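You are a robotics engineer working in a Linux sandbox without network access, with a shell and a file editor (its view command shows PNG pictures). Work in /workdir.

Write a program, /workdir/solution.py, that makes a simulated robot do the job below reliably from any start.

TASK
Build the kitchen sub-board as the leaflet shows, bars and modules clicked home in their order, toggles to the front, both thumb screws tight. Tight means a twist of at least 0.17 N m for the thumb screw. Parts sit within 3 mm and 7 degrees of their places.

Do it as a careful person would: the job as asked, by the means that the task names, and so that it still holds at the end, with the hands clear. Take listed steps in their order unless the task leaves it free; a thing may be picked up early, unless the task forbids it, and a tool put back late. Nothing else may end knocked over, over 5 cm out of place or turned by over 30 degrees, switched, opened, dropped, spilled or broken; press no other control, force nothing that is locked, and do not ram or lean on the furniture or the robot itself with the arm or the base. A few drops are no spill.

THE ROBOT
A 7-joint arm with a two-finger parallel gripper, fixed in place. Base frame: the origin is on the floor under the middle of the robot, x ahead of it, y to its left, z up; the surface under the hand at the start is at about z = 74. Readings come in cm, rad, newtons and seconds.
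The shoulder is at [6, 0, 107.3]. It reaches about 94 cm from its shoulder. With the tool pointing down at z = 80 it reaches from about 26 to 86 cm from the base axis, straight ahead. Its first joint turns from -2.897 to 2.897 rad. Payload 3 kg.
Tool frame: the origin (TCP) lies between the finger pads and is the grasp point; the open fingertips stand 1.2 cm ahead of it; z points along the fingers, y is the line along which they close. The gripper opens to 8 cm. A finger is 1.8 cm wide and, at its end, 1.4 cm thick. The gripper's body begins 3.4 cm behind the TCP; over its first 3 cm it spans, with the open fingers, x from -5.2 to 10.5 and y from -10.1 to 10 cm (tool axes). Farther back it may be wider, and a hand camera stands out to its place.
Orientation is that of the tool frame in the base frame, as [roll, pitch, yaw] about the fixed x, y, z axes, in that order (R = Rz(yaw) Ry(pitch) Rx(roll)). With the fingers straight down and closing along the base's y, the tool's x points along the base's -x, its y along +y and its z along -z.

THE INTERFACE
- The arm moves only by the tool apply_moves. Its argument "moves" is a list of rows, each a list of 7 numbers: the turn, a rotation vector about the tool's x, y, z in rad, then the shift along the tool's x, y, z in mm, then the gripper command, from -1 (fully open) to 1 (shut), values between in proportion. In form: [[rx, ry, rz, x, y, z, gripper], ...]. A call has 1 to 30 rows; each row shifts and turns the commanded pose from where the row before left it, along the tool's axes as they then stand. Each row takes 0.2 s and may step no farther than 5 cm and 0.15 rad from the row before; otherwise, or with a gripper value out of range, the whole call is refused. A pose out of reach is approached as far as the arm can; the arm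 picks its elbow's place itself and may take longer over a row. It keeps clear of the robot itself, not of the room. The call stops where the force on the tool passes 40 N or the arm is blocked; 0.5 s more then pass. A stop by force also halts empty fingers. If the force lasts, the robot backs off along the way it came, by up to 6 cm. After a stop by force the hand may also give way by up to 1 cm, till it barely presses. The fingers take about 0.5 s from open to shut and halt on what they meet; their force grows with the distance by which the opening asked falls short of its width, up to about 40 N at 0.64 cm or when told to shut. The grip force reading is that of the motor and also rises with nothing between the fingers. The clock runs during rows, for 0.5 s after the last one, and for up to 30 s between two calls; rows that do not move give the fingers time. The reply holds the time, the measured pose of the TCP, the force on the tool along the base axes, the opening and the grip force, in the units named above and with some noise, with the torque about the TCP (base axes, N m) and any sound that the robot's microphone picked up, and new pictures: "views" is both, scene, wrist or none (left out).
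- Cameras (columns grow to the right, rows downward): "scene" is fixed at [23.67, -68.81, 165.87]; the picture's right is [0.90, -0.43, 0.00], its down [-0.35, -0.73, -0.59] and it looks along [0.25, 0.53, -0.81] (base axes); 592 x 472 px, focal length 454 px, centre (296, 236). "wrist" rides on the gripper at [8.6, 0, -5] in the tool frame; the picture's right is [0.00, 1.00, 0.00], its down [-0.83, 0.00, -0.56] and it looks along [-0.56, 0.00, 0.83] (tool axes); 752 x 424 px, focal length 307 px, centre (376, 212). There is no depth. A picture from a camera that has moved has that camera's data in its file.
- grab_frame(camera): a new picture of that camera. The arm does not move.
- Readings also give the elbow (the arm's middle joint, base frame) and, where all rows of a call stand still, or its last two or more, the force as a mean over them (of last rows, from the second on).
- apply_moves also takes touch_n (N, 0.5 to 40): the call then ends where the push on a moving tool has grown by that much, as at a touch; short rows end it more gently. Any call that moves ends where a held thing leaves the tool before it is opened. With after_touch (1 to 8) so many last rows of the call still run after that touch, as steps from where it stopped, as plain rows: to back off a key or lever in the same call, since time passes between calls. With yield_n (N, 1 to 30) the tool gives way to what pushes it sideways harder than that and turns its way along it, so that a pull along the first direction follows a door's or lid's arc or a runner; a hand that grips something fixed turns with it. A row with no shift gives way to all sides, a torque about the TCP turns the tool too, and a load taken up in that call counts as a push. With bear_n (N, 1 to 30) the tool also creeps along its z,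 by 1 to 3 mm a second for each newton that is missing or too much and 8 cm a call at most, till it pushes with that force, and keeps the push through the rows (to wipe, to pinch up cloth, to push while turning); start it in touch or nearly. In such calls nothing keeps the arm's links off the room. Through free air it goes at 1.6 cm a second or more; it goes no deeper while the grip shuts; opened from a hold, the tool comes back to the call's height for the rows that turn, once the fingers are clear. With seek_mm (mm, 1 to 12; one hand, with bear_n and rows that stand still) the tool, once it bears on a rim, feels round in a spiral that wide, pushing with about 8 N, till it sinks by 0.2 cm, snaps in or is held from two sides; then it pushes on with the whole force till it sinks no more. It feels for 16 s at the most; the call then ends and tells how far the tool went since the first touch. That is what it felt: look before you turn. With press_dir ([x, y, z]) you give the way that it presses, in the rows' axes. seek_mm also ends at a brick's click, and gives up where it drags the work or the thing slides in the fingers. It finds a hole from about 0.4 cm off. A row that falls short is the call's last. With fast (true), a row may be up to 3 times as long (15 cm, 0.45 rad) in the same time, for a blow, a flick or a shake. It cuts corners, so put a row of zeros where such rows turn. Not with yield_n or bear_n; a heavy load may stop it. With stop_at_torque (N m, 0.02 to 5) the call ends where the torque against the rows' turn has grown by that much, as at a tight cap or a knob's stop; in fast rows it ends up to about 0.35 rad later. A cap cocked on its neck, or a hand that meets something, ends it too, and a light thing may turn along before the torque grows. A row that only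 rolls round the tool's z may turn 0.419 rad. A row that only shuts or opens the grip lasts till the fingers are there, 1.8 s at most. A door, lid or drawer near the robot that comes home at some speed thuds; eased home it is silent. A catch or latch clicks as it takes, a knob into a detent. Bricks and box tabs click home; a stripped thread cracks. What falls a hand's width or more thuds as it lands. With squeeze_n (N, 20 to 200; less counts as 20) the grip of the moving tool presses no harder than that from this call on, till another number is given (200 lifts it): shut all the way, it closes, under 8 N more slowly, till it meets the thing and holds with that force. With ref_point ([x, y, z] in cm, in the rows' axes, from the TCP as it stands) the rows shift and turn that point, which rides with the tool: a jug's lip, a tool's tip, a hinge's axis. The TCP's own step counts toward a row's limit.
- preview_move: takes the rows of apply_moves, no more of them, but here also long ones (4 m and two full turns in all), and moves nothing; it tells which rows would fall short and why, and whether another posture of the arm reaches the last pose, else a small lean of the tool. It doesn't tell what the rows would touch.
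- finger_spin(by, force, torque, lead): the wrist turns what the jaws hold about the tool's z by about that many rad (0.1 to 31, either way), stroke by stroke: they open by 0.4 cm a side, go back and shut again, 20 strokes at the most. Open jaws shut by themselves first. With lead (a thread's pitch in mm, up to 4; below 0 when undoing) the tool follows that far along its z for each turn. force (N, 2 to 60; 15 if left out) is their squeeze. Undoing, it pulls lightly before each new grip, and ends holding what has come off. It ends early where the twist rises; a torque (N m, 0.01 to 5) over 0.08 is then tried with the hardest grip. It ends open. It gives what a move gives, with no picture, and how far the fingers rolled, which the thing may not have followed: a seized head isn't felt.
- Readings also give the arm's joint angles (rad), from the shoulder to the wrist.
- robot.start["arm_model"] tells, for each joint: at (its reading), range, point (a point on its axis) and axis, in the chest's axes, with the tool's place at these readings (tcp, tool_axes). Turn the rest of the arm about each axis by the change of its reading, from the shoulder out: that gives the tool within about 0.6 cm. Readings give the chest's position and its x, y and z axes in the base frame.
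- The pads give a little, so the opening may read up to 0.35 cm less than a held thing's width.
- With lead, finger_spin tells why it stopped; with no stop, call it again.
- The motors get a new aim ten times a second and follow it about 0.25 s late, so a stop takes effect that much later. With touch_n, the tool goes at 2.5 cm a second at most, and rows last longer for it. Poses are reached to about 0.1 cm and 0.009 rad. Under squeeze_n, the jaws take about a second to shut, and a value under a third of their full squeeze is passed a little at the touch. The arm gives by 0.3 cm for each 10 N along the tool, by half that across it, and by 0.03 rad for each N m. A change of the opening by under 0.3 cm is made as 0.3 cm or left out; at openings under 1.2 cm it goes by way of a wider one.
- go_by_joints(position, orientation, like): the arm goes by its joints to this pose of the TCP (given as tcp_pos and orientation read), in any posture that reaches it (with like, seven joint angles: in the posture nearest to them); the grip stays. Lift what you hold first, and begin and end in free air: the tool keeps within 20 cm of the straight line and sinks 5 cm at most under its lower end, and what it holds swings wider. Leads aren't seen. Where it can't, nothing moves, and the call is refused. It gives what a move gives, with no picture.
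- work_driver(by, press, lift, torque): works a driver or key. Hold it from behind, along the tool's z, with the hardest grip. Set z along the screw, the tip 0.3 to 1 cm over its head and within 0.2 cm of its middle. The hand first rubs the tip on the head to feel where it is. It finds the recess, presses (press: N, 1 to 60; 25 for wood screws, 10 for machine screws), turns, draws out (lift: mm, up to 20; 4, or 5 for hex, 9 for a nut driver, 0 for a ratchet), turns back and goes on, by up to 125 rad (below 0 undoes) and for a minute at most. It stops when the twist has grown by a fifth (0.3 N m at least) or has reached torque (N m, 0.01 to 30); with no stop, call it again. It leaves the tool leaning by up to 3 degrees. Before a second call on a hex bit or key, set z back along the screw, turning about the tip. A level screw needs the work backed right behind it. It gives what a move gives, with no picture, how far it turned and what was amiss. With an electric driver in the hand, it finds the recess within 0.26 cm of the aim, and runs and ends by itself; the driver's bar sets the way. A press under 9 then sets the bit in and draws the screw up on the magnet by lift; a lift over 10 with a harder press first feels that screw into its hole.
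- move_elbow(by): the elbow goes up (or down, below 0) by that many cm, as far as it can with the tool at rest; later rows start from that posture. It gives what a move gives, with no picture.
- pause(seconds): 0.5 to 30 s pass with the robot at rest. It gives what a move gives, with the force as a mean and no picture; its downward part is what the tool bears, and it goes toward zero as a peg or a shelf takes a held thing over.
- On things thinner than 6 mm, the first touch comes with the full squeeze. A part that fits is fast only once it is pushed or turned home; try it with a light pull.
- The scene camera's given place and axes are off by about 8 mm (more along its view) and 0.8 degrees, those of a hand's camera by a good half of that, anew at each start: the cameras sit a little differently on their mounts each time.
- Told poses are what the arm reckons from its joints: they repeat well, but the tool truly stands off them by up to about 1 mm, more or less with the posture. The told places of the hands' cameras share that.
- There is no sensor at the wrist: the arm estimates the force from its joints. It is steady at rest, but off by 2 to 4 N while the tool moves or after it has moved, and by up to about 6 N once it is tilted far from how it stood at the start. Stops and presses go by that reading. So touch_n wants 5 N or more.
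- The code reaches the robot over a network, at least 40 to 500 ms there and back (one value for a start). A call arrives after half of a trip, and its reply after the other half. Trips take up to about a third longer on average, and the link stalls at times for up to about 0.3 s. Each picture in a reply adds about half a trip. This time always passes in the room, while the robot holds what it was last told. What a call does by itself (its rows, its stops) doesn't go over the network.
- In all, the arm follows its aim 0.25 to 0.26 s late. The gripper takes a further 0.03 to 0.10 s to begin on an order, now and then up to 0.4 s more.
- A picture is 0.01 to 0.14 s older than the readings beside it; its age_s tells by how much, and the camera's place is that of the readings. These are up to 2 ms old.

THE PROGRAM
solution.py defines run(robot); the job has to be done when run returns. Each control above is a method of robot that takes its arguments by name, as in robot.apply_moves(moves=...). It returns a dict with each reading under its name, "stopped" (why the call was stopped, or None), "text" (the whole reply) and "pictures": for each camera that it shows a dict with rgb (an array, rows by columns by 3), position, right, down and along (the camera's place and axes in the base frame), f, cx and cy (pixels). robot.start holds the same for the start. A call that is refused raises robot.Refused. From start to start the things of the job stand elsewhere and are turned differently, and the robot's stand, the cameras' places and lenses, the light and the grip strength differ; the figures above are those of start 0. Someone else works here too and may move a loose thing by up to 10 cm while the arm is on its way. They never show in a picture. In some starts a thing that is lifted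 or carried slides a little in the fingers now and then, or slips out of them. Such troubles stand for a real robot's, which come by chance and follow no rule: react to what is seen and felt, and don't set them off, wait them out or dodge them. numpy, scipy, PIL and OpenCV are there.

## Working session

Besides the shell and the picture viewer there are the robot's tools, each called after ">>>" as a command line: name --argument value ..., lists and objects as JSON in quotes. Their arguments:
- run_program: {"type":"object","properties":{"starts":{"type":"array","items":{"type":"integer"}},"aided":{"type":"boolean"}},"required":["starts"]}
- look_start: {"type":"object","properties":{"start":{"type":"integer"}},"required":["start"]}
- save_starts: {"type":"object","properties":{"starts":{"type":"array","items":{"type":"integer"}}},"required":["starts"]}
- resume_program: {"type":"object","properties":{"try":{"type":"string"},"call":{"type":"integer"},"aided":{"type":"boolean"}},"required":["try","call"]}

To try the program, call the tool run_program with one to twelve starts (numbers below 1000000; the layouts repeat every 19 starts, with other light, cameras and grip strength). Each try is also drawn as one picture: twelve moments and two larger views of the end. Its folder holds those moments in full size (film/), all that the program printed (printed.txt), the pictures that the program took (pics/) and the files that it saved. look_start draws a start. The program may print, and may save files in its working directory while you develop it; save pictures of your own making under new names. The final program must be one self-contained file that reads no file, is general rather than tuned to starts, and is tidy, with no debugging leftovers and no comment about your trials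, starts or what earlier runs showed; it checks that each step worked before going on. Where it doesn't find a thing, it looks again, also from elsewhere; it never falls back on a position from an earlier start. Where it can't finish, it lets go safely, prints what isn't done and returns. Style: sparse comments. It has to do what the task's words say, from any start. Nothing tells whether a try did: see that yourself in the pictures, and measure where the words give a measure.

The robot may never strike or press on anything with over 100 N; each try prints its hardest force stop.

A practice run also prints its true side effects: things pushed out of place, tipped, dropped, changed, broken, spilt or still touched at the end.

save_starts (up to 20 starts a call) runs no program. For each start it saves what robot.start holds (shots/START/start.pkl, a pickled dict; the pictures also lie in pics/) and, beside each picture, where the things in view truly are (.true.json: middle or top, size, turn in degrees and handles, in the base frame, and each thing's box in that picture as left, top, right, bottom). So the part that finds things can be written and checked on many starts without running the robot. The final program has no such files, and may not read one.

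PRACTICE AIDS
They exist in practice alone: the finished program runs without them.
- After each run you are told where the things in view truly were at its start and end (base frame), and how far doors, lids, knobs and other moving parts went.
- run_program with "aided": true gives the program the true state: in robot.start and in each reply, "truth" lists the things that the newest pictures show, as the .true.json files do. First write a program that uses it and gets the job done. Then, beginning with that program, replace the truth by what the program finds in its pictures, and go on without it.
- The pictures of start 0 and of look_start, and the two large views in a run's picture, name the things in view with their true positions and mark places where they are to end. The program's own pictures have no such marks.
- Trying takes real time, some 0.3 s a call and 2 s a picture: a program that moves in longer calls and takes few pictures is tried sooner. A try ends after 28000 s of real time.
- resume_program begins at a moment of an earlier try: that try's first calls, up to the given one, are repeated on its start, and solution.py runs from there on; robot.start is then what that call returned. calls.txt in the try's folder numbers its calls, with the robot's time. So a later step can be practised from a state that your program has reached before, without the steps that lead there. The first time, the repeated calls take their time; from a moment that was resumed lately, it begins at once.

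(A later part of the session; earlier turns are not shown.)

```bash
cd /workdir/dev; cat f_plan.py
```

```text
# ---------------------------------------------------------------- choosing grips

CRUISE, RELEASE, SKIM = 10.8, 0.5, 0.12
LIFT = pose(Z) - np.eye(4)
DOWN = rot(X * np.pi)
Grips = collections.namedtuple('Grips', 'poses costs width')


def clear_grips(shape, poses, costs, width):
    """Of these tool poses in a shape's frame, those at which only the pads will touch it."""
    free = hand_blocks(width + 1.2, width + 0.4).gaps(poses, Blocks([(shape, np.eye(4))]), 0.3).min(1) > 0.15
    return Grips(np.array(poses)[free], np.array(costs)[free], width)


def pinch_grips(shape, pinch):
    """The tool poses that lay both pads flat on a pinch."""
    lo, hi = np.sort(np.reshape(pinch[:6], (3, 2)), axis=1).T
    across, small = np.eye(3)[pinch[6]], shape.radius < 2.5
    width = float((hi - lo) @ across)
    face = np.prod(hi - lo) / width
    spots = np.array(list(itertools.product(*[
        [(a + b) / 2] if k else np.linspace(a - 0.9, b + 0.9, 21 if small or b - a < 1.5 else 15)
        for a, b, k in zip(lo, hi, across)])))
    pad = np.array(list(itertools.product(np.linspace(-0.84, 0.84, 17), [0], np.linspace(-0.68, 1.13, 17))))
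    poses, costs = [], []
    for quarter, turn, side in itertools.product(range(4), (0, 15, 30, 35, 45, 55, 60, 75), (-1, 1)):
        ahead = rot(across * np.radians(90 * quarter + turn)) @ np.roll(across, 1)
        R = np.c_[np.cross(side * across, ahead), side * across, ahead]
        points = spots[:, None] + pad @ R.T
        touching = ((points > lo) & (points < hi)).all(2)
        area = 3.5 * touching.mean(1)
        centre = touching @ pad / np.maximum(touching.sum(1), 1)[:, None]
        lever = np.linalg.norm(np.cross(spots + centre @ R.T - shape.middle, across), axis=1)
        cost = 2.5 * np.exp(-area / min(1, face / 2)) + 0.1 * lever + 0.1 * (turn % 15 > 0)
        cost += 0.4 * np.abs(centre[:, 0]) + 0.1 * np.abs(centre[:, 2] - 0.2)
        for k in np.flatnonzero(area > min(0.25 if small else 0.6, 0.35 * face)):
            poses.append(pose(spots[k], R)), costs.append(cost[k])
    return clear_grips(shape, poses, costs, width)


@functools.lru_cache(None)
def grips_of(kind):
    return [pinch_grips(kind.shape, pinch) for pinch in kind.pinches]


def rough_grips(thing):
    """Holds with level jaws across any part of a thing, also with the very tips; it may turn as they shut."""
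    shape, cell, far = thing.shape, 0.12, 3000
    steps = np.arange(-shape.radius - 1.3, shape.radius + 1.3, cell)
    x, z = np.meshgrid(steps, steps, indexing='ij')
    columns, rows = np.indices(x.shape) % 3 == 0
    found = collections.defaultdict(list)
    turns = heading(thing.T[:, np.abs(thing.T[2, :3] * (0.3, 1, 1)).argmin()]) + np.arange(12) * np.pi / 12
    for turn, lean in itertools.product(() if thing.kind is COVER else turns, 0.3 * np.arange(-3, 4)):
        R = thing.T[:3, :3].T @ rot(Z * turn) @ rot(Y * lean) @ DOWN
        aside = np.c_[x.ravel(), 0 * x.ravel(), z.ravel() + 0.22] @ R.T / far
        sides = [far - shape.cast(shape.middle + far * y, aside - y)[0] for y in (R[:, 1], -R[:, 1])]
        sides = np.maximum(sides, -99).reshape(2, *x.shape)
        cover = ndimage.uniform_filter((sides[0] > -99) * 1.0, 15)
        sides = ndimage.maximum_filter(sides, (1, 15, 15))
        width = sides.sum(0) + 0.05
        slope = (width - ndimage.minimum_filter(width, 3)) / cell
        taper = np.minimum(width - ndimage.minimum_filter(width, 7), 0.7)
        cost = 2 * (1 - cover) + 3 * np.exp(-cover / 0.12) + 2 * taper + slope + 0.2 * np.abs(x)
        cost += 2 * (1 - np.abs(R[:, 1]).max()) + np.maximum(width - 6.5, 0)
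        fair = (cover > 0.06) & (width > 0.7) & (width < 7.65) & (slope < 1.2)
        fair &= (columns | (cover < 0.15)) & (rows | (cover < 0.45))
        spots = shape.middle + np.dstack([x, (sides[0] - sides[1]) / 2, z])[fair] @ R.T
        for spot, price, span in zip(spots, cost[fair], np.ceil(width[fair] / 0.15) * 0.15):
            found[span] += [(pose(spot, R * (side, side, 1)), price) for side in (1, -1)]
    return [clear_grips(shape, *zip(*options), width) for width, options in found.items()]


def tilts(poses):
    return np.arccos(np.clip(-poses[:, 2, 2], -1, 1))


def table_room(poses, width):
    heights = hand_blocks(width + 1.2).heights(poses)
    return np.minimum(heights[:, :6].min(1, initial=9), heights[:, 6:].min(1, initial=9) - 0.3)


def table_cost(poses, width, least=SKIM):
    """The cost of these tool poses over a bare table."""
    cost = np.full(len(poses), np.inf)
    fair = np.flatnonzero((tilts(poses) < 1.1) & (np.abs(poses[:, 2, 1]) < 0.72))
    room = table_room(poses[fair], width)
    lean = 0.5 * tilts(poses[fair]) ** 2 + 2 * np.abs(poses[fair, 2, 1])
    cost[fair] = np.where(room > least, lean + 2 * np.maximum(0.35 - room, 0) + 8 * np.maximum(SKIM - room, 0), np.inf)
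    return cost


def landing_cost(poses, width):
    """The same for setting down, where a thing may be let go a hair above the table."""
    return table_cost(poses, width, -0.2)


class Rest:
    """A way to rest on the table: how often a thing must then be set down anew until it stands upright,
    and a few grips (tool poses and widths) that lead on."""

    def __init__(self, T):
        self.T, self.steps, self.onward = shifted(T, Z * TABLE), 0 if T[2, 2] > 0.99 else 9, []

    def choose_onward(self, kind, prices):
        options = {}
        for S, (g, price) in itertools.product(kind.same, zip(grips_of(kind), prices)):
            cost = g.costs + table_cost(self.T @ S @ g.poses, g.width) + price
            for j in np.flatnonzero(np.isfinite(cost)):
                T = self.T @ S @ g.poses[j]
                key = tuple(np.round(T[:3, :3].ravel(), 1))
                if cost[j] < options.get(key, (np.inf,))[0]:
                    options[key] = cost[j], shifted(T, -Z * TABLE), g.width
        self.onward = [option[1:] for option in sorted(options.values(), key=lambda o: o[0])[:4]]


@functools.lru_cache(None)
def rests_of(kind):
    rests = [Rest(T) for T in kind.rests()]
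    landings = {rest: [landing_cost(rest.T @ g.poses, g.width) for g in grips_of(kind)] for rest in rests}
    for rest in (rest for rest in rests if rest.steps == 0):
        fitting = [np.where((tilts(g.poses) < FITS[kind].lean) & (np.abs(g.poses[:, 1, 1]) > 0.9)
                            & (g.width > 1 or kind is not SCREW), 3 * tilts(g.poses), np.inf) for g in grips_of(kind)]
        if kind is SCREW:
            landings[rest] = fitting
        else:
            rest.choose_onward(kind, fitting)
    for steps in range(3):
        goals = [rest for rest in rests if rest.steps == steps]
        for rest in (rest for rest in rests if goals and rest.steps == 9):
            rest.choose_onward(kind, [np.min(costs, 0) for costs in zip(*map(landings.get, goals))])
            rest.steps = steps + 1 if rest.onward else 9
    # A screw stands only in a hole.
    return [rest for rest in rests if rest.steps < 9 and not (kind is SCREW and rest.steps == 0)]


class Move:
    """Take the thing, which lies at `source`, by the tool pose `grip` in its frame."""

    def __init__(self, thing, source, grip, width, opening):
        self.thing, self.source, self.grip, self.width, self.opening = thing, source, grip, width, opening
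        self.final, self.rough, self.blockers, self.shun = False, False, [], None


class Planner:
    def __init__(self, model, things):
        self.model, self.things = model, things
        self.spots, self.failed, self.dragged, self.used = np.zeros((0, 3)), [], [], collections.defaultdict(list)

    def obstacles(self, *apart):
        rest = [thing for thing in self.things if thing not in apart]
        return Blocks([thing.body for thing in rest], rest)

    def gaps(self, poses, opening, width, blocks):
        """The gaps to all blocks while the hand comes straight down to each pose and shuts."""
        hand, gaps = hand_blocks(opening, width), np.inf
        for height in (0, 1.5, 4, 8):
            gaps = np.minimum(gaps, hand.gaps(poses + height * LIFT, blocks, 0.8))
        return gaps

    def passes(self, poses, opening, body):
        """Whether the open hand can go straight up from each pose without brushing what it held."""
        hand, own = hand_blocks(opening), Blocks([body])
        heights = (0, 0.4, 0.8, 1.2, 1.6, 2.2, 3, 4)
        return np.all([hand.gaps(poses + height * LIFT, own, 0.3).min(1) > 0.1 for height in heights], 0)

    def forearm_room(self, q):
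        """The gap that the forearm keeps at these joint angles."""
        limbs = self.model.limbs(q)
        room = self.obstacles().distances(limbs.reshape(-1, 3)).reshape(len(q), -1).min(1)
        return np.minimum(room, limbs[..., 2].min(1) - TABLE - 5) - 7

    def reach_cost(self, poses):
        """Joints near their limits cost more, and so does a wrist that is straight or rolled far, since it may flip."""
        q, ease = self.model.postures(poses)
        roll, bend = np.abs(q[:, 4]), q[:, 5]
        cost = 2 * np.maximum(0.35 - ease, 0) + 3 * np.maximum(0.25 - bend, 0) + 2 * np.maximum(roll - 1.1, 0)
        cost[(ease < 0.08) | (roll > 2.15) | (bend < -0.4) | (self.forearm_room(q) < 1)] = np.inf
        fair = np.flatnonzero(np.isfinite(cost))
        if len(fair):
            cost[fair[self.model.solve(poses[fair] + CRUISE * LIFT, q[fair], 20)[1] < 0.04]] = np.inf
        return cost

    def repeat_cost(self, poses):
        """Tool poses like those that have failed cost more, and are barred after the second time."""
        count = sum((np.linalg.norm((poses - T)[:, :3, 3], axis=1) < 0.8) & (np.abs(poses[:, :3, 1] @ T[:3, 1]) > 0.9)
                    for T in self.failed)
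        return np.where(count > 1, np.inf, count)

    def ranked(self, thing, price, rough):
        """Batches of the ways to take a thing, cheapest first; `price` adds what the grips cost later on."""
        batches = []
        ways = ([np.eye(4)], rough_grips(thing)) if rough else (thing.kind.same, grips_of(thing.kind))
        for S, grips in itertools.product(*ways):
            source = thing.T @ S
            poses = source @ grips.poses
            cost = grips.costs + table_cost(poses, grips.width) + self.repeat_cost(poses)
            ids = np.flatnonzero(np.isfinite(cost))
            if len(ids):
                cost = cost[ids] + price(grips.poses[ids], grips.width)
                order = np.argsort(cost)[:np.isfinite(cost).sum()]
                batches += [(cost[k], source, grips.poses[ids[k]], grips.width)
                            for k in np.array_split(order, len(order) // 150 + 1) if len(k)]
        return sorted(batches, key=lambda batch: batch[0][0])

    def best(self, thing, price, fits=None, blocked=False, rough=False):
        """The cheapest way to take a thing. With `blocked`, loose things may be in the way at a cost."""
        blocks, least, best = self.obstacles(thing), np.inf, None
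        loose = np.array([blocked and not o.fitted and o.kind in LOOSE[:-1] for o in blocks.owners])
        for cost, source, grips, width in self.ranked(thing, price, rough):
            if cost[0] >= least:
                break
            if fits:
                cost = cost + fits(grips, width)
            for margin, extra in ((1.2, 0.0), (0.7, 0.6), (2.4, 0.8)):
                ids = np.flatnonzero(cost + extra < least)
                if not len(ids):
                    continue
                poses, opening = source @ grips[ids], min(width + margin, 8)
                gaps = self.gaps(poses, opening, width, blocks)
                room = gaps[:, ~loose].min(1) * self.passes(poses, opening, thing.body)
                room *= table_room(poses, opening - 1.2) > SKIM
                hits = [{blocks.owners[j] for j in np.flatnonzero(loose & (row < 0.3))} for row in gaps]
                total = np.where(room > (0.06 if rough else 0.15), cost[ids] + extra + np.maximum(0.7 - room, 0) * 1.5, np.inf)
                total += [sum(2 + o.shape.radius / 4 for o in hit) for hit in hits]
                fair = np.flatnonzero(total < least)
                if len(fair):
                    total = total[fair] + self.reach_cost(poses[fair])
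                    if total.min() < least:
                        least, k = total.min(), fair[total.argmin()]
                        best = Move(thing, source, grips[ids[k]], width, opening)
                        best.blockers, best.rough = sorted(hits[k], key=self.things.index), rough
        return best

    def fit_cost(self, thing, poses, width):
        """The cost of these tool poses for letting go of a thing at its place."""
        room = self.gaps(poses, width + RELEASE, width, self.obstacles(thing)).min(1)
        cost = np.where(room > 0, 3 * np.maximum(0.3 - room, 0), np.inf)
        if np.isfinite(cost).any():
            cost[room > 0] += self.reach_cost(poses[room > 0])
        return cost

    def direct(self, thing, goal):
        """A move that brings a thing to its place in one go, with the camera over the free end of the rail."""
        def price(grips, _):
            poses = goal @ grips
            side = 0.2 * (1 - poses[:, :3, 0] @ goal[:3, 0]) * (thing.shape.high[1] > 2)
            firm = np.linalg.norm(grips[:, :3, 3] - thing.shape.middle, axis=1) < (1.4 if thing.kind is GROMMET else 99)
            return np.where(firm & (tilts(poses) < FITS[thing.kind].lean), tilts(poses) + side, np.inf)

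        move = self.best(thing, price, lambda grips, width: self.fit_cost(thing, goal @ grips, width))
        if move:
            move.final = True
        return move

    def rest_costs(self, kind, grips, width):
        return np.array([landing_cost(rest.T @ grips, width) + 10 * rest.steps for rest in rests_of(kind)])

    def free_spots(self, thing, shun):
        blocks = self.obstacles(thing)
        tops = blocks.centre[:, 2] + blocks.placed(np.eye(4))[2][0, :, 2] - TABLE
        spots, edge = self.spots[:, :2], self.spots[:, 2]
        points = np.c_[spots, np.full(len(spots), TABLE)]
        apart = np.minimum(blocks.distances(points + Z), blocks.distances(points + 3 * Z)) - thing.shape.radius
        crowd = (np.maximum(np.clip(2.5 * tops, 5, 13) - apart, 0)).max(1)
        radius = np.linalg.norm(spots - self.model.shoulder[:2], axis=1)
        cost = 0.4 * crowd + 0.1 * np.maximum(np.abs(radius - 56) - 10, 0) + 0.1 * np.maximum(14 - edge, 0)
        cost += 0.03 * np.linalg.norm(points - thing.middle, axis=1)
        cost += sum(np.linalg.norm(spots - point[:2], axis=1) < 8 for point in self.used[thing.kind])
        if shun is not None:
            cost += 0.3 * np.maximum(22 - np.linalg.norm(points - shun, axis=1), 0)
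        cost[(apart.min(1) < 1) | (edge < thing.shape.radius + 3)] = np.inf
        best = np.argsort(cost)[:min(40, np.isfinite(cost).sum())]
        return points[best], cost[best]

    def resting_place(self, move, hold):
        """Where to set a thing down, as nearly upright as the hold allows and handy for the next grip."""
        thing, grip = move.thing, inv(hold)
        points, spot_costs = self.free_spots(thing, move.shun)
        if not len(points):
            return None
        frames = np.array([flat(*point, turn) for point in points for turn in np.arange(16) * np.pi / 8])
        blocks, costs = self.obstacles(thing), self.rest_costs(thing.kind, grip[None], move.width)[:, 0]
        rests = [] if move.rough else [rests_of(thing.kind)[k] for k in np.argsort(costs)[:np.isfinite(costs).sum()]]

        def hand_cost(poses, width):
            room = self.gaps(poses, width + 1.2, width, blocks).min(1)
            return np.where(room > 0.2, 3 * (0.8 - room) + self.reach_cost(poses), np.inf)

        for rest in rests + [Rest(thing.kind.resting(move.source[2, :3]))]:
            goals = frames @ shifted(rest.T, Z * (max(0, SKIM - table_room(rest.T @ grip, move.width)[0]) - TABLE))
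            poses = goals @ grip
            outward = poses[:, :2, 3] - self.model.shoulder[:2]
            outward /= np.linalg.norm(outward, axis=1)[:, None]
            cost = np.repeat(spot_costs, 16) + hand_cost(poses, move.width)
            cost += ((0.3 * poses[:, :2, 0] - 0.5 * poses[:, :2, 2]) * outward).sum(1)
            fair = np.argsort(cost)[:min(200, np.isfinite(cost).sum())]
            if len(fair):
                onward = np.minimum([hand_cost(frames[fair] @ T, w) for T, w in rest.onward] or [0 * fair], 6)
                return goals[fair[(cost[fair] + onward.min(0) + 0.3 * onward.mean(0)).argmin()]]
        return None

    def any_grip(self, thing, blocked=False, rough=False):
        def price(grips, width):
            return 0 if rough else np.minimum(self.rest_costs(thing.kind, grips, width).min(0), 40)

        return self.best(thing, price, blocked=blocked, rough=rough)

    def aside(self, thing):
        """A move that takes a thing to set it down elsewhere, or first whatever is in the way of that."""
        shun = None
        for _ in range(4):
            move = self.any_grip(thing) or self.any_grip(thing, True) or self.any_grip(thing, True, True)
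            if not move:
                break
            if not move.blockers:
                move.shun = shun
                return move if self.resting_place(move, inv(move.grip)) is not None else None
            shun, thing = thing.middle, move.blockers[0]
        return None

    def touches(self, thing):
        """Tool poses that set the shut fingertips on top of a thing, and their costs."""
        cell = max(0.3, thing.shape.radius / 14)
        steps = np.arange(-thing.shape.radius - 1, thing.shape.radius + 1, cell)
        spots = np.stack(np.meshgrid(steps, steps), 2)
        eye = thing.middle + 3000 * Z
        rays = np.c_[spots.reshape(-1, 2) / 3000, -np.ones(len(steps) ** 2)]
        top = eye[2] - thing.shape.cast(carry(inv(thing.T), eye), rays @ thing.T[:3, :3])[0].reshape(len(steps), -1)
        highest = ndimage.maximum_filter(top, 2 * int(1.2 / cell) + 1)
        level = ndimage.maximum_filter(top, 3) > highest - 0.25
        outward = unit((thing.middle - self.model.shoulder) * (1, 1, 0))
        poses, costs = [], []
        for (i, j), turn, lean in itertools.product(np.argwhere(level), np.arange(12) * np.pi / 6, (0, 0.3)):
            R = rot(np.cross(outward, Z) * lean) @ rot(Z * turn) @ DOWN
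            poses.append(pose(np.r_[thing.middle[:2] + spots[i, j], highest[i, j] + 0.8 * lean] - 1.2 * R[:, 2], R))
            costs.append(np.linalg.norm(spots[i, j]) / thing.shape.radius + lean + (top[i, j] < highest[i, j] - 0.25))
        poses = np.array(poses)
        costs = costs + self.repeat_cost(poses)
        costs[hand_blocks(0).gaps(poses - 0.2 * LIFT, self.obstacles(thing), 0.2).min(1) < 0.1] = np.inf
        if np.isfinite(costs).any():
            costs[np.isfinite(costs)] += self.reach_cost(poses[np.isfinite(costs)])
        return poses[np.isfinite(costs)], costs[np.isfinite(costs)]

    def slides(self, thing, lift):
        """Where a thing can be slid to over whatever is lower than `lift`: each shift with its first straight leg,
        the simplest first."""
        blocks, own = self.obstacles(thing), Blocks([thing.body])
        tight = min(own.gaps(pose(lift * Z), blocks, 0.1).min(), 0) - 0.05
        lengths = np.r_[np.arange(0.2, 4, 0.2), np.arange(4, 18.1, 0.4)]
        stops = (5, 10, 16, 24, 34, 99) if lift < 1 else (16, 24, 34, 99)
        table, queue, seen = KDTree(self.spots[:, :2]), [(0.0, (0.0, 0.0, 0.0), ())], set()
        while queue:
            cost, by, first = heapq.heappop(queue)
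            cell = tuple(np.round(np.divide(by, 0.6)))
            if cell in seen:
                continue
            seen.add(cell)
            if first:
                yield np.array(by), np.array(first)
            for turn in heading(self.things[0].T[:, 0]) + np.arange(12) * np.pi / 6:
                ends = by + lengths[:, None] * rot(Z * turn)[:, 0]
                edge = self.spots[table.query((thing.middle + ends)[:, :2])[1], 2]
                room = own.gaps([pose(end + lift * Z) for end in ends], blocks, 0.1).min(1)
                free = np.cumprod((room > tight) & (edge >= min(6, edge[0]))).sum()
                for k in {min(k, free - 1) for k in stops} if free > stops[0] / 2 else ():
                    heapq.heappush(queue, (cost + 4 + 0.3 * lengths[k], tuple(ends[k]), first or tuple(ends[k])))

    def drag(self, thing):
        """A tool pose on a thing that cannot be gripped, and the shift that slides it towards a place where it can."""
        blocks, middle = self.obstacles(thing), thing.middle
        poses, costs = self.touches(thing)
        grips = [(source @ grips[::3], width) for rough in (False, True)
                 for _, source, grips, width in self.ranked(thing, lambda *_: 0, rough)]

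        @functools.lru_cache(None)
        def touch(*leg):
            if any(np.linalg.norm(middle - start) < 1 and unit(leg) @ unit(by) > 0.8 for start, by in self.dragged):
                return None
            cost = costs + 0.5 * np.abs(np.cross(poses[:, :3, 3] - middle, unit(leg))[:, 2])
            tools = poses[np.argsort(cost)[:400]]
            for share in np.linspace(1, 0, int(np.linalg.norm(leg) / 1.5) + 2, endpoint=False):
                if len(tools):
                    tools = tools[hand_blocks(0).gaps(pose(np.multiply(leg, share)) @ tools, blocks, 0.2).min(1) > 0.1]
            return tools[0] if len(tools) else None

        def handy(by):
            tools = np.concatenate([np.zeros((0, 4, 4))] + [
                (pose(by) @ T)[hand_blocks(width + 0.7, width).gaps(pose(by) @ T, blocks, 0.3).min(1) > 0.12]
                for T, width in grips])
            return len(tools) > 2 and np.isfinite(self.reach_cost(tools[::len(tools) // 200 + 1])).sum() > 2

        for lift in (0.25, 1.3, 7) if len(poses) else ():
            for by, leg in itertools.islice(self.slides(thing, lift), 150):
                if touch(*leg) is not None and handy(by + (lift - 0.25) * Z):
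                    self.dragged.append((middle, leg))
                    note('  slide', lift, by @ self.things[0].T[:3, :3], leg @ self.things[0].T[:3, :3])  # dev
                    return touch(*leg), leg + 0.4 * unit(leg)
        return None
```

```bash
cd /workdir/dev; cat e_arm.py g_job.py i_main.py
```

```text
# ---------------------------------------------------------------- room for the hand

class Blocks:
    """Oriented boxes, each with the thing it belongs to."""

    def __init__(self, bodies, owners=None):
        parts = [(carry(T, (s.lo + s.hi)[:s.solids] / 2), np.tile(T[:3, :3], (s.solids, 1, 1)),
                  (s.hi - s.lo)[:s.solids] / 2) for s, T in bodies]
        self.centre, self.axes, self.half = (np.concatenate(k) for k in zip(*parts))
        self.owners = [o for (s, _), o in zip(bodies, owners or bodies) for _ in range(s.solids)]

    def placed(self, poses):
        poses = np.asarray(poses).reshape(-1, 4, 4)
        axes = poses[:, None, :3, :3] @ self.axes
        centre = self.centre @ poses[:, :3, :3].transpose(0, 2, 1) + poses[:, None, :3, 3]
        return centre, axes, (np.abs(axes) @ self.half[..., None])[..., 0]

    def heights(self, poses):
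        centre, _, extent = self.placed(poses)
        return (centre - extent)[..., 2] - TABLE

    def gaps(self, poses, other, horizon=2.0):
        """For each pose of these boxes, the gap to each of the other boxes (at most `horizon`)."""
        centre, axes, extent = self.placed(poses)
        other_extent = other.placed(np.eye(4))[2][0]
        out = np.full((len(centre), len(other.centre)), horizon)
        near = np.flatnonzero(((other.centre + other_extent > (centre - extent).min((0, 1)) - horizon)
                               & (other.centre - other_extent < (centre + extent).max((0, 1)) + horizon)).all(1))
        close = np.ones(centre.shape[:2] + near.shape, bool)
        for a in range(3):
            close &= (np.abs(centre[..., a, None] - other.centre[near, a])
                      < extent[..., a, None] + other_extent[near, a] + horizon)
        k, i, j = np.nonzero(close)
        j = near[j]
        R = axes[k, i].transpose(0, 2, 1) @ other.axes[j]
        t = np.einsum('nab,na->nb', axes[k, i], other.centre[j] - centre[k, i])
        a, b, spread = self.half[i], other.half[j], np.abs(R)
        ours = np.abs(t) - a - np.einsum('nab,nb->na', spread, b)
        theirs = np.abs(np.einsum('nab,na->nb', R, t)) - b - np.einsum('nab,na->nb', spread, a)
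        gap = np.maximum(ours, theirs).max(1, initial=-99)
        for m, n in itertools.product(range(3), repeat=2):
            m1, m2, n1, n2 = (m + 1) % 3, (m + 2) % 3, (n + 1) % 3, (n + 2) % 3
            length = np.hypot(R[:, m1, n], R[:, m2, n])
            apart = (np.abs(t[:, m2] * R[:, m1, n] - t[:, m1] * R[:, m2, n]) - a[:, m1] * spread[:, m2, n]
                     - a[:, m2] * spread[:, m1, n] - b[:, n1] * spread[:, m, n2] - b[:, n2] * spread[:, m, n1])
            gap = np.maximum(gap, np.where(length > 0.05, apart / np.maximum(length, 0.05), -99))
        np.minimum.at(out, (k, j), gap)
        return out

    def distances(self, points):
        local = np.einsum('jab,nja->njb', self.axes, points[:, None] - self.centre)
        return np.linalg.norm(np.maximum(np.abs(local) - self.half, 0), axis=2)


def finger_shape(opening, closed=None):
    """The fingers at that opening, or all the room they sweep as they shut to `closed`."""
    outer, inner = opening / 2, (opening if closed is None else closed) / 2
    return Shape(both(lambda s: [(-0.9, 0.9, inner * s, (outer + 1.42) * s, -0.75, 1.2, OTHER),
                                 (-1.0, 1.0, inner * s, (outer + 2.0) * s, -1.8, -0.75, OTHER),
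                                 (-1.05, 1.05, inner * s, (outer + 2.65) * s, -3.5, -1.8, OTHER)]))


CAMERA = squared(pose((8.6, 0, -5), np.array([[0, -0.8272, -0.5619], [1, 0, 0], [0, -0.5619, 0.8272]])))
PALM = [(Shape([(-2.3, 2.3, -10.2, 10.1, -5.2, -3.4, OTHER), (-3.2, 3.2, -10.4, 10.2, -13, -5.2, OTHER),
                (-5.2, 0, -1.7, 1.7, -8.3, -4.3, OTHER), (2.5, 8, -0.7, 0.7, -10.2, -6.3, OTHER),
                (-4.6, 4.6, -9, 9, -16, -11, OTHER), (-5.2, 5.2, -5.2, 5.2, -28, -16, OTHER)]), np.eye(4)),
        (Shape([(-1.6, 1.6, -1.4, 1.4, -1.4, 1.4, OTHER)]), pose((8.75, 0, -6.3), CAMERA[:3, :3]))]


def hand_blocks(opening, closed=None):
    return Blocks([(finger_shape(opening, closed), np.eye(4))] + PALM)


# ---------------------------------------------------------------- the arm

class Kinematics:
    def __init__(self, start):
        model = start['arm_model']
        chest = pose(start['chest position'], np.array(start['chest axes'], float).T)
        self.zero, self.limits = np.array(model['at']), np.array(model['range'])
        self.points = carry(chest, model['point'])
        self.axes = np.array([unit(chest[:3, :3] @ axis) for axis in model['axis']])
        self.tool = squared(chest @ pose(model['tcp'], np.array(model['tool_axes']).T))
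        self.shoulder = self.points[0]

    def forward(self, q):
        """Tool poses, and a point and the axis of each joint, for rows of joint angles."""
        R, p = np.tile(np.eye(3), (len(q), 1, 1)), np.zeros((len(q), 3))
        points, axes = [], []
        for angle, point, axis in zip((q - self.zero).T, self.points, self.axes):
            points.append(R @ point + p), axes.append(R @ axis)
            R = R @ rot(angle[:, None] * axis)
            p = points[-1] - R @ point
        T = np.tile(np.eye(4), (len(q), 1, 1))
        T[:, :3, :3], T[:, :3, 3] = R, p
        return T @ self.tool, np.stack(points, 1), np.stack(axes, 1)

    def solve(self, goals, seeds, rounds=40):
        """Joint angles for the goals, and how easily each is reached (below 0: not at all)."""
        goals, q = np.asarray(goals), np.array(seeds, float)
        freedom = np.array([1, 1, 0.3, 1, 1, 1, 1])
        for k in range(rounds + 1):
            T, points, axes = self.forward(q)
            error = np.c_[(goals - T)[:, :3, 3] / 40, rotvec(goals[:, :3, :3] @ T[:, :3, :3].transpose(0, 2, 1))]
            size = np.linalg.norm(error, axis=1)
            if k == rounds or size.max() < 2e-4:
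                break
            J = np.concatenate([np.cross(axes, T[:, None, :3, 3] - points) / 40, axes], 2) * freedom[:, None]
            square = J.transpose(0, 2, 1) @ J + (2e-4 + 0.05 * size ** 2)[:, None, None] * np.eye(6)
            step = freedom * (J @ np.linalg.solve(square, error[..., None]))[..., 0]
            q += step / np.maximum(1, np.abs(step).max(1) / 0.4)[:, None]
            q = np.clip(q, self.limits[:, 0], self.limits[:, 1])
            q[:, 3] = np.maximum(q[:, 3], 0.5)
        ease = np.minimum(q - self.limits[:, 0], self.limits[:, 1] - q)
        ease[:, 3] = np.minimum(ease[:, 3], q[:, 3] - 0.5)
        return q, np.where(size < 2e-3, ease.min(1), -1.0)

    def postures(self, goals):
        """The same, from the arm's usual elbow-up posture."""
        goals = np.asarray(goals).reshape(-1, 4, 4)
        wrist = goals[:, :3, 3] - 21 * goals[:, :3, 2] - self.shoulder
        azimuth = np.arctan2(wrist[:, 1], wrist[:, 0])
        axis = np.cross(goals[:, :3, 2], -Z)
        lean = np.arccos(np.clip(-goals[:, 2, 2], -1, 1))
        level = rot(axis / (np.linalg.norm(axis, axis=1)[:, None] + 1e-9) * lean[:, None]) @ goals[:, :3, :3]
        seeds = np.tile([0, 0.3, 0, 1.9, 0, 0.95, 0], (len(goals), 1))
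        centre = self.limits[6].mean()
        seeds[:, 0] = azimuth
        seeds[:, 6] = centre + wrap(azimuth - np.arctan2(-level[:, 1, 0], -level[:, 0, 0]) - centre)
        return self.solve(goals, seeds)

    def limbs(self, q):
        """Points along the forearm."""
        points = self.forward(q)[1]
        return np.stack([points[:, 3] + (points[:, 4] - points[:, 3]) * k for k in (0, 0.4, 0.7, 1)], 1)


def between(A, B, share):
    return pose(A[:3, 3] + share * (B - A)[:3, 3], A[:3, :3] @ rot(share * rotvec(A[:3, :3].T @ B[:3, :3])))


def line(A, B, step=4.5, turn=0.14):
    n = max(1, int(np.ceil(max(np.linalg.norm((B - A)[:3, 3]) / step, angle_between(A, B) / turn))))
    return [between(A, B, (k + 1) / n) for k in range(n)]


GIVE = 0.02


class Arm:
    """The robot's controls in terms of poses. `aim` is the commanded pose, `T` the measured one.
    While it holds something, the opening stays over `least`."""

    def __init__(self, robot):
        self.robot = robot
        self.model = Kinematics(robot.start)
        self.mount = np.eye(4)
        self.asked, self.least, self.clicks = 8.0, 0.0, 0
        self.read(robot.start)
        self.aim = self.T

    def read(self, reply):
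        self.reply = reply
        self.T = pose(reply['tcp_pos'], Rotation.from_euler('xyz', reply['orientation']).as_matrix())
        self.q, self.force = np.array(reply['joint angles']), np.array(reply['wrist_force'])
        self.width, self.stopped = reply['grip_width'], reply['stopped'] or ''
        self.clicks += any(sound in str(reply.get('heard')) for sound in ('snap', 'click'))
        if reply.get('heard'): note('heard', reply['heard'])  # dev

    def send(self, poses, **options):
        rows, last = [], self.aim
        for T in poses:
            step = inv(last) @ T
            rows.append([float(v) for v in (*rotvec(step[:3, :3]), *(10 * step[:3, 3]), 1 - self.asked / 4)])
            last = T
        first = self.aim
        self.read(self.robot.apply_moves(moves=rows, **options))
        text = self.reply['text']
        if "on the row's line" in text:
            way = (between(a, b, share) for a, b in zip([first] + poses, poses) for share in np.linspace(0, 1, 9))
            self.aim = min(way, key=lambda T: np.linalg.norm((T - self.T)[:3, 3]) + 5 * angle_between(T, self.T))
        elif self.stopped or 'out of reach' in text:
            self.aim = self.T
        elif 'bear_n' in options:
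            self.aim = shifted(last, Z * ((self.T - last)[2, 3] - GIVE * options['bear_n']))
        else:
            self.aim = last
        if self.least and (self.width < self.least or 'left the tool' in text):
            self.least = 0.0
            raise Trouble('it slipped out of the fingers')
        return not self.stopped and 'out of reach' not in text

    def follow(self, poses, step=4.5, turn=0.14, **options):
        """Moves through the poses; False if something stopped it."""
        rows = []
        for T in poses:
            rows += line(rows[-1] if rows else self.aim, T, step, turn)
        return all(self.send(rows[k:k + 30], **options) for k in range(0, len(rows), 30))

    def error(self, T):
        """Shift and turn from the measured pose to `T`."""
        return (T - self.T)[:3, 3], rotvec(T[:3, :3] @ self.T[:3, :3].T)

    def at(self, T, distance, angle):
        return np.linalg.norm(self.error(T)[0]) < distance and angle_between(T, self.T) < angle

    def nudge(self, by, **options):
        return self.follow([shifted(self.aim, by)], **options)

    def settle(self, T, within=0.035):
        """Corrects the aim until the measured pose is `T`."""
        for _ in range(5):
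            shift, turn = self.error(T)
            if max(np.linalg.norm(shift[:2]), abs(shift[2]) / 3, 5 * np.linalg.norm(turn)) < within:
                break
            gain = 0.6 if np.linalg.norm(shift) < 0.15 else 0.9 if np.linalg.norm(shift) < 0.6 else 1
            aim = pose(self.aim[:3, 3] + gain * shift, rot(gain * turn) @ self.aim[:3, :3])
            if not self.follow([aim, aim], step=0.3, turn=0.03, touch_n=15):
                break

    def bear(self, force, rows=8, by=(0, 0, 0), **options):
        """Pushes straight down, while it shifts `by` that much."""
        poses = [shifted(self.aim, np.multiply(by, (k + 1) / rows)) for k in range(rows)]
        self.send(poses, bear_n=force, press_dir=[float(v) for v in -self.aim[2, :3]], **options)

    def jaws(self, opening, **options):
        self.asked = float(np.clip(opening, 0, 8))
        self.send([self.aim] * 2, **options)

    def lift_elbow(self, slack):
        """Brings the elbow back up if it has sunk by more than `slack` from its usual place."""
        usual = self.model.forward(self.model.postures(self.T)[0])[1][0, 3, 2]
        if self.reply['elbow'][2] > usual - slack:
            return
        before = self.q.copy(), self.reply['elbow'], self.reply['time_s']  # dev
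        self.read(self.robot.move_elbow(by=15))
        note('  elbow', before[0], self.q, before[1], self.reply['elbow'], usual)  # dev

    def spin(self, **options):
        self.least = 0.0
        self.read(self.robot.finger_spin(**options))
        self.aim, self.asked = self.T, self.width
        return self.reply.get('fingers rolled', 0.0)

    def look(self):
        self.send([self.aim] * 2, views='wrist')
        view = View(self.reply['pictures']['wrist'], self.mount, self.T)
        view.opening = self.width
        view.hide_fingers(0.15 if self.mount[:3, 3].any() else 0.7)
        return view


def aim_camera(target, distance, azimuth, elevation, raised=0.12):
    """The tool pose whose camera looks at the target, which then shows a little above the picture's middle."""
    along = np.array([np.cos(azimuth) * np.cos(elevation), np.sin(azimuth) * np.cos(elevation), -np.sin(elevation)])
    right = np.array([-np.sin(azimuth), np.cos(azimuth), 0])
    axes = np.array([right, np.cross(along, right), along]).T
    return pose(target + distance * (raised * axes[:, 1] - along), axes) @ inv(CAMERA)


# ---------------------------------------------------------------- knowing the bench

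# Where the camera looks in the case's frame (x, y), from which side and how steeply (degrees), and from how far.
HIGH_VIEWS = [(0, 3, 90, 75), (20, 0, 90, 75), (38, 0, 90, 75), (27, 0, 160, 60), (0, 5, 160, 55), (-24, 5, 160, 55),
              (-44, 5, 160, 62), (-42, 2, 90, 75), (-22, 2, 90, 75), (-38, 5, 30, 80), (-24, 5, 20, 58),
              (0, 5, 20, 55), (27, 0, 20, 62), (-26, -5, -70, 65)]
AFIELD = [(0, 0), (-28, 0), (28, 0), (-48, 5), (-15, -18), (15, -18), (-15, 22), (15, 22), (-40, 22), (45, 10)]
CLOSE_VIEWS = [(0, -1, 90, 60, 22), (-3, -3, 170, 55, 24), (0, -3, 90, 85, 26), (3, -3, 10, 55, 24),
               (0, -2, 90, 42, 30)]
SURE = 0.42


class Bench:
    """The arm, what is known of the things around it, and the ways to get about and look."""

    def __init__(self, robot):
        self.arm = Arm(robot)
        self.things = []
        self.planner = Planner(self.arm.model, self.things)
        self.case = self.held = self.hold = None
        self.cruise = CRUISE
        self.hints = collections.defaultdict(list)

    def scene(self, *apart):
        return [thing.body for thing in self.things if thing not in apart]

    def loose(self, *kinds):
        return [thing for thing in self.things if thing.kind in (kinds or LOOSE) and not thing.fitted]

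    def missing(self, kind):
        return kind.count - sum(thing.kind is kind for thing in self.things)

    def move_case(self, change):
        for thing in self.things:
            if thing.fitted:
                thing.T = squared(change @ thing.T)

    # ------------------------------------------------------------ getting about

    def load(self):
        """The hand and what it holds."""
        bodies = [(finger_shape(max(self.arm.width, self.arm.asked)), np.eye(4))] + PALM
        return Blocks(bodies + ([(self.held.shape, self.hold)] if self.held else []))

    def raised(self, T, height=0.0):
        return shifted(T, Z * max(0.0, max(height, self.cruise) - self.load().heights(T).min()))

    def route(self, stops, height):
        """Poses that lead by the joints from over here to over the last stop; None if that way is not free."""
        model = self.arm.model
        here, stops = self.raised(self.arm.aim, height), [self.raised(T, height) for T in stops]
        q, ease = model.postures(stops)
        if ease.min() < 0.03:
            return None
        q = np.vstack([model.solve([here], [self.arm.q])[0], q])
        q = np.vstack([np.linspace(a, b, int(np.abs(b - a).max() / 0.08) + 2)[1:] for a, b in zip(q, q[1:])])
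        path = [here] + [self.raised(T, height) for T in model.forward(q)[0][:-1]] + stops[-1:]
        room = self.load().gaps(path, self.planner.obstacles(self.held), 2).min(1)
        forearm = self.planner.forearm_room(q)
        free = room.min() > min(1.2, max(room[[0, -1]].min() - 0.2, 0.1)) and forearm.min() > min(1, forearm[0] - 0.5)
        return path if free else None

    def way(self, goal):
        middle = between(self.arm.aim, goal, 0.5)
        inward = unit((self.arm.model.shoulder - middle[:3, 3]) * (1, 1, 0))
        routes = (self.route([shifted(middle, via * inward)] * (via > 0) + [goal], height)
                  for height, via in itertools.product((CRUISE, 14, 18, 23, 29), (0, 8, 16)))
        return next((path for path in routes if path), None)

    def travel(self, goal):
        """Goes up, across and down to a pose."""
        arm, path = self.arm, self.way(goal)
        if not path:
            raise Trouble('there is no free way')
        for leg in (path[:1], path[1:], [goal]):
            if any(np.abs(T - arm.aim).max() > 0.01 for T in leg) and not arm.follow(leg) and arm.stopped:
                raise Trouble('the arm was stopped on its way')
            arm.lift_elbow(8 if self.held else 3)
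        if arm.at(goal, 8, 0.6) and not arm.at(goal, 0.3, 0.025):
            note('  short', *arm.error(goal), arm.q, arm.model.postures(goal)[1], 'out of reach' in arm.reply['text'])  # dev
            arm.lift_elbow(1)
            arm.aim = arm.T
            arm.follow([goal], touch_n=15)
        if not arm.at(goal, 1.5, 0.1):
            raise Trouble('the arm fell short')

    # ------------------------------------------------------------ looking round

    def within_reach(self, T):
        for _ in range(12):
            if self.arm.model.postures(T)[1][0] > 0.12:
                return T
            outward = (T[:3, 3] - self.arm.model.shoulder) * (1, 1, 0)
            T = shifted(T, unit(outward) * (2 if np.linalg.norm(outward) < 50 else -2))
        return None

    def glance(self, point, azimuth, elevation, distance, height=CRUISE + 1):
        """A picture of a point from that side, from farther off if need be, in a list; empty if there is no room."""
        for extra in (0, 6, 14):
            T = self.within_reach(self.raised(aim_camera(point, distance + extra, azimuth, elevation), height))
            if T is not None and self.load().gaps(T, self.planner.obstacles(), 3).min() > 2.5 and self.way(T):
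                self.travel(T)
                return [self.arm.look()]
        return []

    def tour(self, stations, skew=0):
        views = []
        for x, y, side, steep, *distance in stations:
            side, steep = heading(self.case.T[:, 0]) + np.radians(side + 15 * skew), np.radians(steep)
            if distance:
                views += self.glance(carry(self.case.T, (x, y, 2)), side, steep, distance[0])
            else:
                views += self.glance(carry(self.case.T, (x, y, 0)), side, steep, 38 / np.sin(steep), 30.3)
        return views

    def circle(self, point):
        """Pictures of a spot from all round."""
        outward, views = heading(point - self.arm.model.shoulder), []
        for side, steep in ((-125, 62), (-65, 56), (0, 62), (0, 84), (65, 56), (125, 62)):
            views += self.glance(point, outward + np.radians(side), np.radians(steep), 28)
        return views

    def find_case(self, skew):
        """Finds the case roughly: at first in the scene picture, else from high above the table."""
        arm = self.arm
        arm.follow([self.raised(arm.aim, 32)])
        views = [] if skew else [View(arm.robot.start['pictures']['scene'], np.eye(4))]
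        for azimuth in np.array([0, 0.7, 1.4, 0.35, -0.7, -1.4, -0.35]) * skew if skew else ():
            arm.follow([self.raised(aim_camera(rot(Z * azimuth) @ (62, 0, TABLE), 48, azimuth, 1.1), 32)])
            views.append(arm.look())
        guesses = Plan(views, pose((35, 10, TABLE)), (70, 85), 0.4).guesses(CASE, np.eye(4), 1)
        if not guesses:
            raise Trouble('the case is not in sight')
        T = guesses[0][1]
        self.case = Thing(CASE, refine(CASE.shape, T, views_of(views, T[:3, 3], 1), reaches=(5, 3, 2))[0])
        self.case.fitted = True
        self.things.append(self.case)

    def survey(self, skew):
        """Finds the case, the leaflet and the parts, and the hand camera's true place on the way."""
        arm = self.arm
        self.find_case(skew)
        case, high = self.case, self.tour(HIGH_VIEWS, skew)
        far = views_of(high, case.T[:3, 3], 5)
        guesses = Plan(far, case.T, (22, 18), 0.3).guesses(CASE, np.eye(4), 1)
        case.T = calibrate(guesses[0][1] if guesses else case.T, far, arm.mount, (10, 7, 4, 2))[0]
        leaflet, support = find_leaflet(case.T, high)
        if support < 0.4:
            raise Trouble('the leaflet is not in sight')
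        self.things.append(Thing(LEAFLET, leaflet))
        close = self.tour(CLOSE_VIEWS, skew)
        case.T = calibrate(case.T, far + close, arm.mount, (5, 3, 1.5))[0]
        align_pads(high, arm.mount)
        case.T, support = calibrate(case.T, far + close, arm.mount, (3, 1.5), 1e-4)
        note('case', support, case.T[:3, 3], arm.mount[:3, 3], len(high), len(close))  # dev
        if support < 0.45:
            raise Trouble('the case could not be measured')
        for view in high + close:
            view.hide_fingers(0.15)
        plan = self.whole_plan(high + close)
        self.planner.spots = plan.spots()
        self.look_for(plan)
        self.find_block(plan.views)
        note('found', len(self.things), np.array([t.merit for t in self.things]))  # dev

    def whole_plan(self, views):
        return Plan(views, self.case.T @ pose((-5, 3, 0)), (70, 36), 0.2)

    def look_for(self, plan):
        """Looks for the missing parts on the table."""
        off = ~ndimage.binary_dilation(plan.table(), iterations=8)
        for kind in filter(self.missing, LOOSE):
            for merit, T in search(kind, plan, self.scene(), self.missing(kind), off):
                self.add(kind, T, merit, plan.views)

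    def find_block(self, views):
        screws = [t for t in self.loose(SCREW) if len(views_of(views, t.middle, 3)) == 3]
        T, merit = block_under([t.T for t in screws if t.shape.lowest(t.T) > TABLE + 0.4], views, self.scene())
        for screw in screws:
            if T is None or merit < 0.3:
                merit, T = search_anyhow(BLOCK, views_of(views, screw.middle, 6), self.scene(), screw.middle, 16)
        if T is not None and merit >= 0.3:
            self.add(BLOCK, T, merit, views)

    def add(self, kind, T, merit, views):
        if kind.alike is not None:
            T = facing(kind, T, views, self.scene())[0]
        self.things.append(Thing(kind, T, merit))
        if len(views) < 10 or kind is BLOCK: note('add', kind.name, merit, self.things[-1].middle, T[2, :3])  # dev

    def forget(self, thing):
        """Drops a thing from what is known, and keeps its pose as a hint for the next search."""
        self.things.remove(thing)
        self.hints[thing.kind].append(thing.T)
        thing.fitted = False

    def review(self, views, point=None):
        """Checks the loose things around a point (or all) against the pictures, and looks for the missing ones there.
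        Gives the finds that are too doubtful to be taken for true."""
        for thing in self.loose(*LOOSE, BLOCK):
            close = point is None or np.linalg.norm(thing.middle - point) < 16 + thing.shape.radius / 2
            if close and len(views_of(views, thing.middle, 3)) == 3:
                merit, T = appraise(thing.kind, thing.T, views, self.scene(thing))
                if merit > max(0.27, 0.7 * thing.merit):
                    thing.T = T
                else:
                    note('doubt', thing.kind.name, merit, thing.merit)  # dev
                    self.forget(thing)
        known = list(self.things)
        plan = self.whole_plan(views) if point is None else Plan(views, pose((*point[:2], TABLE)), (26, 26), 0.2)
        self.look_for(plan)
        doubtful = [thing for thing in self.loose() if thing not in known and thing.merit < 0.55]
        self.things[:] = [thing for thing in self.things if thing not in doubtful]
        for kind in LOOSE if point is not None else ():
            for _ in range(self.missing(kind)):
                starts = self.hints[kind][-3:] + [thing.T for thing in doubtful if thing.kind is kind]
                merit, T = search_anyhow(kind, views, self.scene(), point, starts=starts)
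                if merit > SURE:
                    self.add(kind, T, merit, views)
                elif merit > 0.28:
                    doubtful.append(Thing(kind, T, merit))
        if self.missing(BLOCK):
            self.find_block(views)
        return doubtful

    def take_stock(self, point):
        """Finds out how things lie around a point, and looks farther afield while any are missing."""
        def remoteness(spot):
            return np.linalg.norm(spot - point)

        spots = [np.array([*point[:2], TABLE + 2]), None]
        spots += sorted((carry(self.case.T, (x, y, 2)) for x, y in AFIELD), key=remoteness)
        # What is unaccounted for may stand on top of other things.
        self.cruise, doubtful, followed = CRUISE + 7.5, [], []
        while spots:
            spot = spots.pop(0)
            views = self.tour(HIGH_VIEWS) if spot is None else self.circle(spot)
            stock_dump(self, views, point if spot is None else spot)  # dev
            doubtful += self.review(views, spot) if len(views) > 2 else []
            if not any(map(self.missing, LOOSE)):
                break
            followed += [spot] * (spot is not None)
            leads = [thing for thing in doubtful if self.missing(thing.kind) and thing.merit > 0.36
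                     and all(np.linalg.norm(thing.middle - other) > 9 for other in followed)]
            spots[:0] = [max(leads, key=lambda thing: thing.merit).middle] if leads else []
        for thing in sorted(doubtful, key=lambda thing: -thing.merit):
            tried = sum(near(thing.kind, thing.T, T, 1.5, 0.5) for T in self.hints[thing.kind])
            if self.missing(thing.kind) and tried < 2 and not overlaps(*thing.body, [t.body for t in self.loose()]):
                note('add doubtful', thing.kind.name, thing.merit, thing.middle)  # dev
                self.things.append(thing)
        self.cruise = CRUISE

    def inspect(self):
        """Checks from several sides that all fitted parts are still in their places."""
        views = self.tour(CLOSE_VIEWS)
        stock_dump(self, views, self.case.middle)  # dev
        for thing in [t for t in self.things if t.fitted and t is not self.case]:
            others = self.scene(thing)
            merit, T = appraise(thing.kind, thing.T, views, others, SNUG)
            note('  inspect', thing.kind.name, merit, 10 * (inv(thing.T) @ T)[:3, 3])  # dev
            if merit < 0.2 or not near(thing.kind, T, thing.T, 0.28, 0.1):
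                better, T = search_anyhow(thing.kind, views, others, thing.middle, 12, [thing.T])
                if merit < 0.06 or (better > merit + 0.15 and not near(thing.kind, T, thing.T, 0.28, 0.1)):
                    self.forget(thing)
                    self.take_stock(thing.middle)
                    return False
        return True


def run(robot):
    job = Job(robot)
    try:
        job.prepare()
        job.build()
    except job.mishaps as trouble:
        print('Stopped: %s.' % trouble)
    job.retire()
    left = [step.kind.name for step in job.steps if not step.done]
    print('Not done: %s.' % ', '.join(left) if left else 'The sub-board is built.')
```

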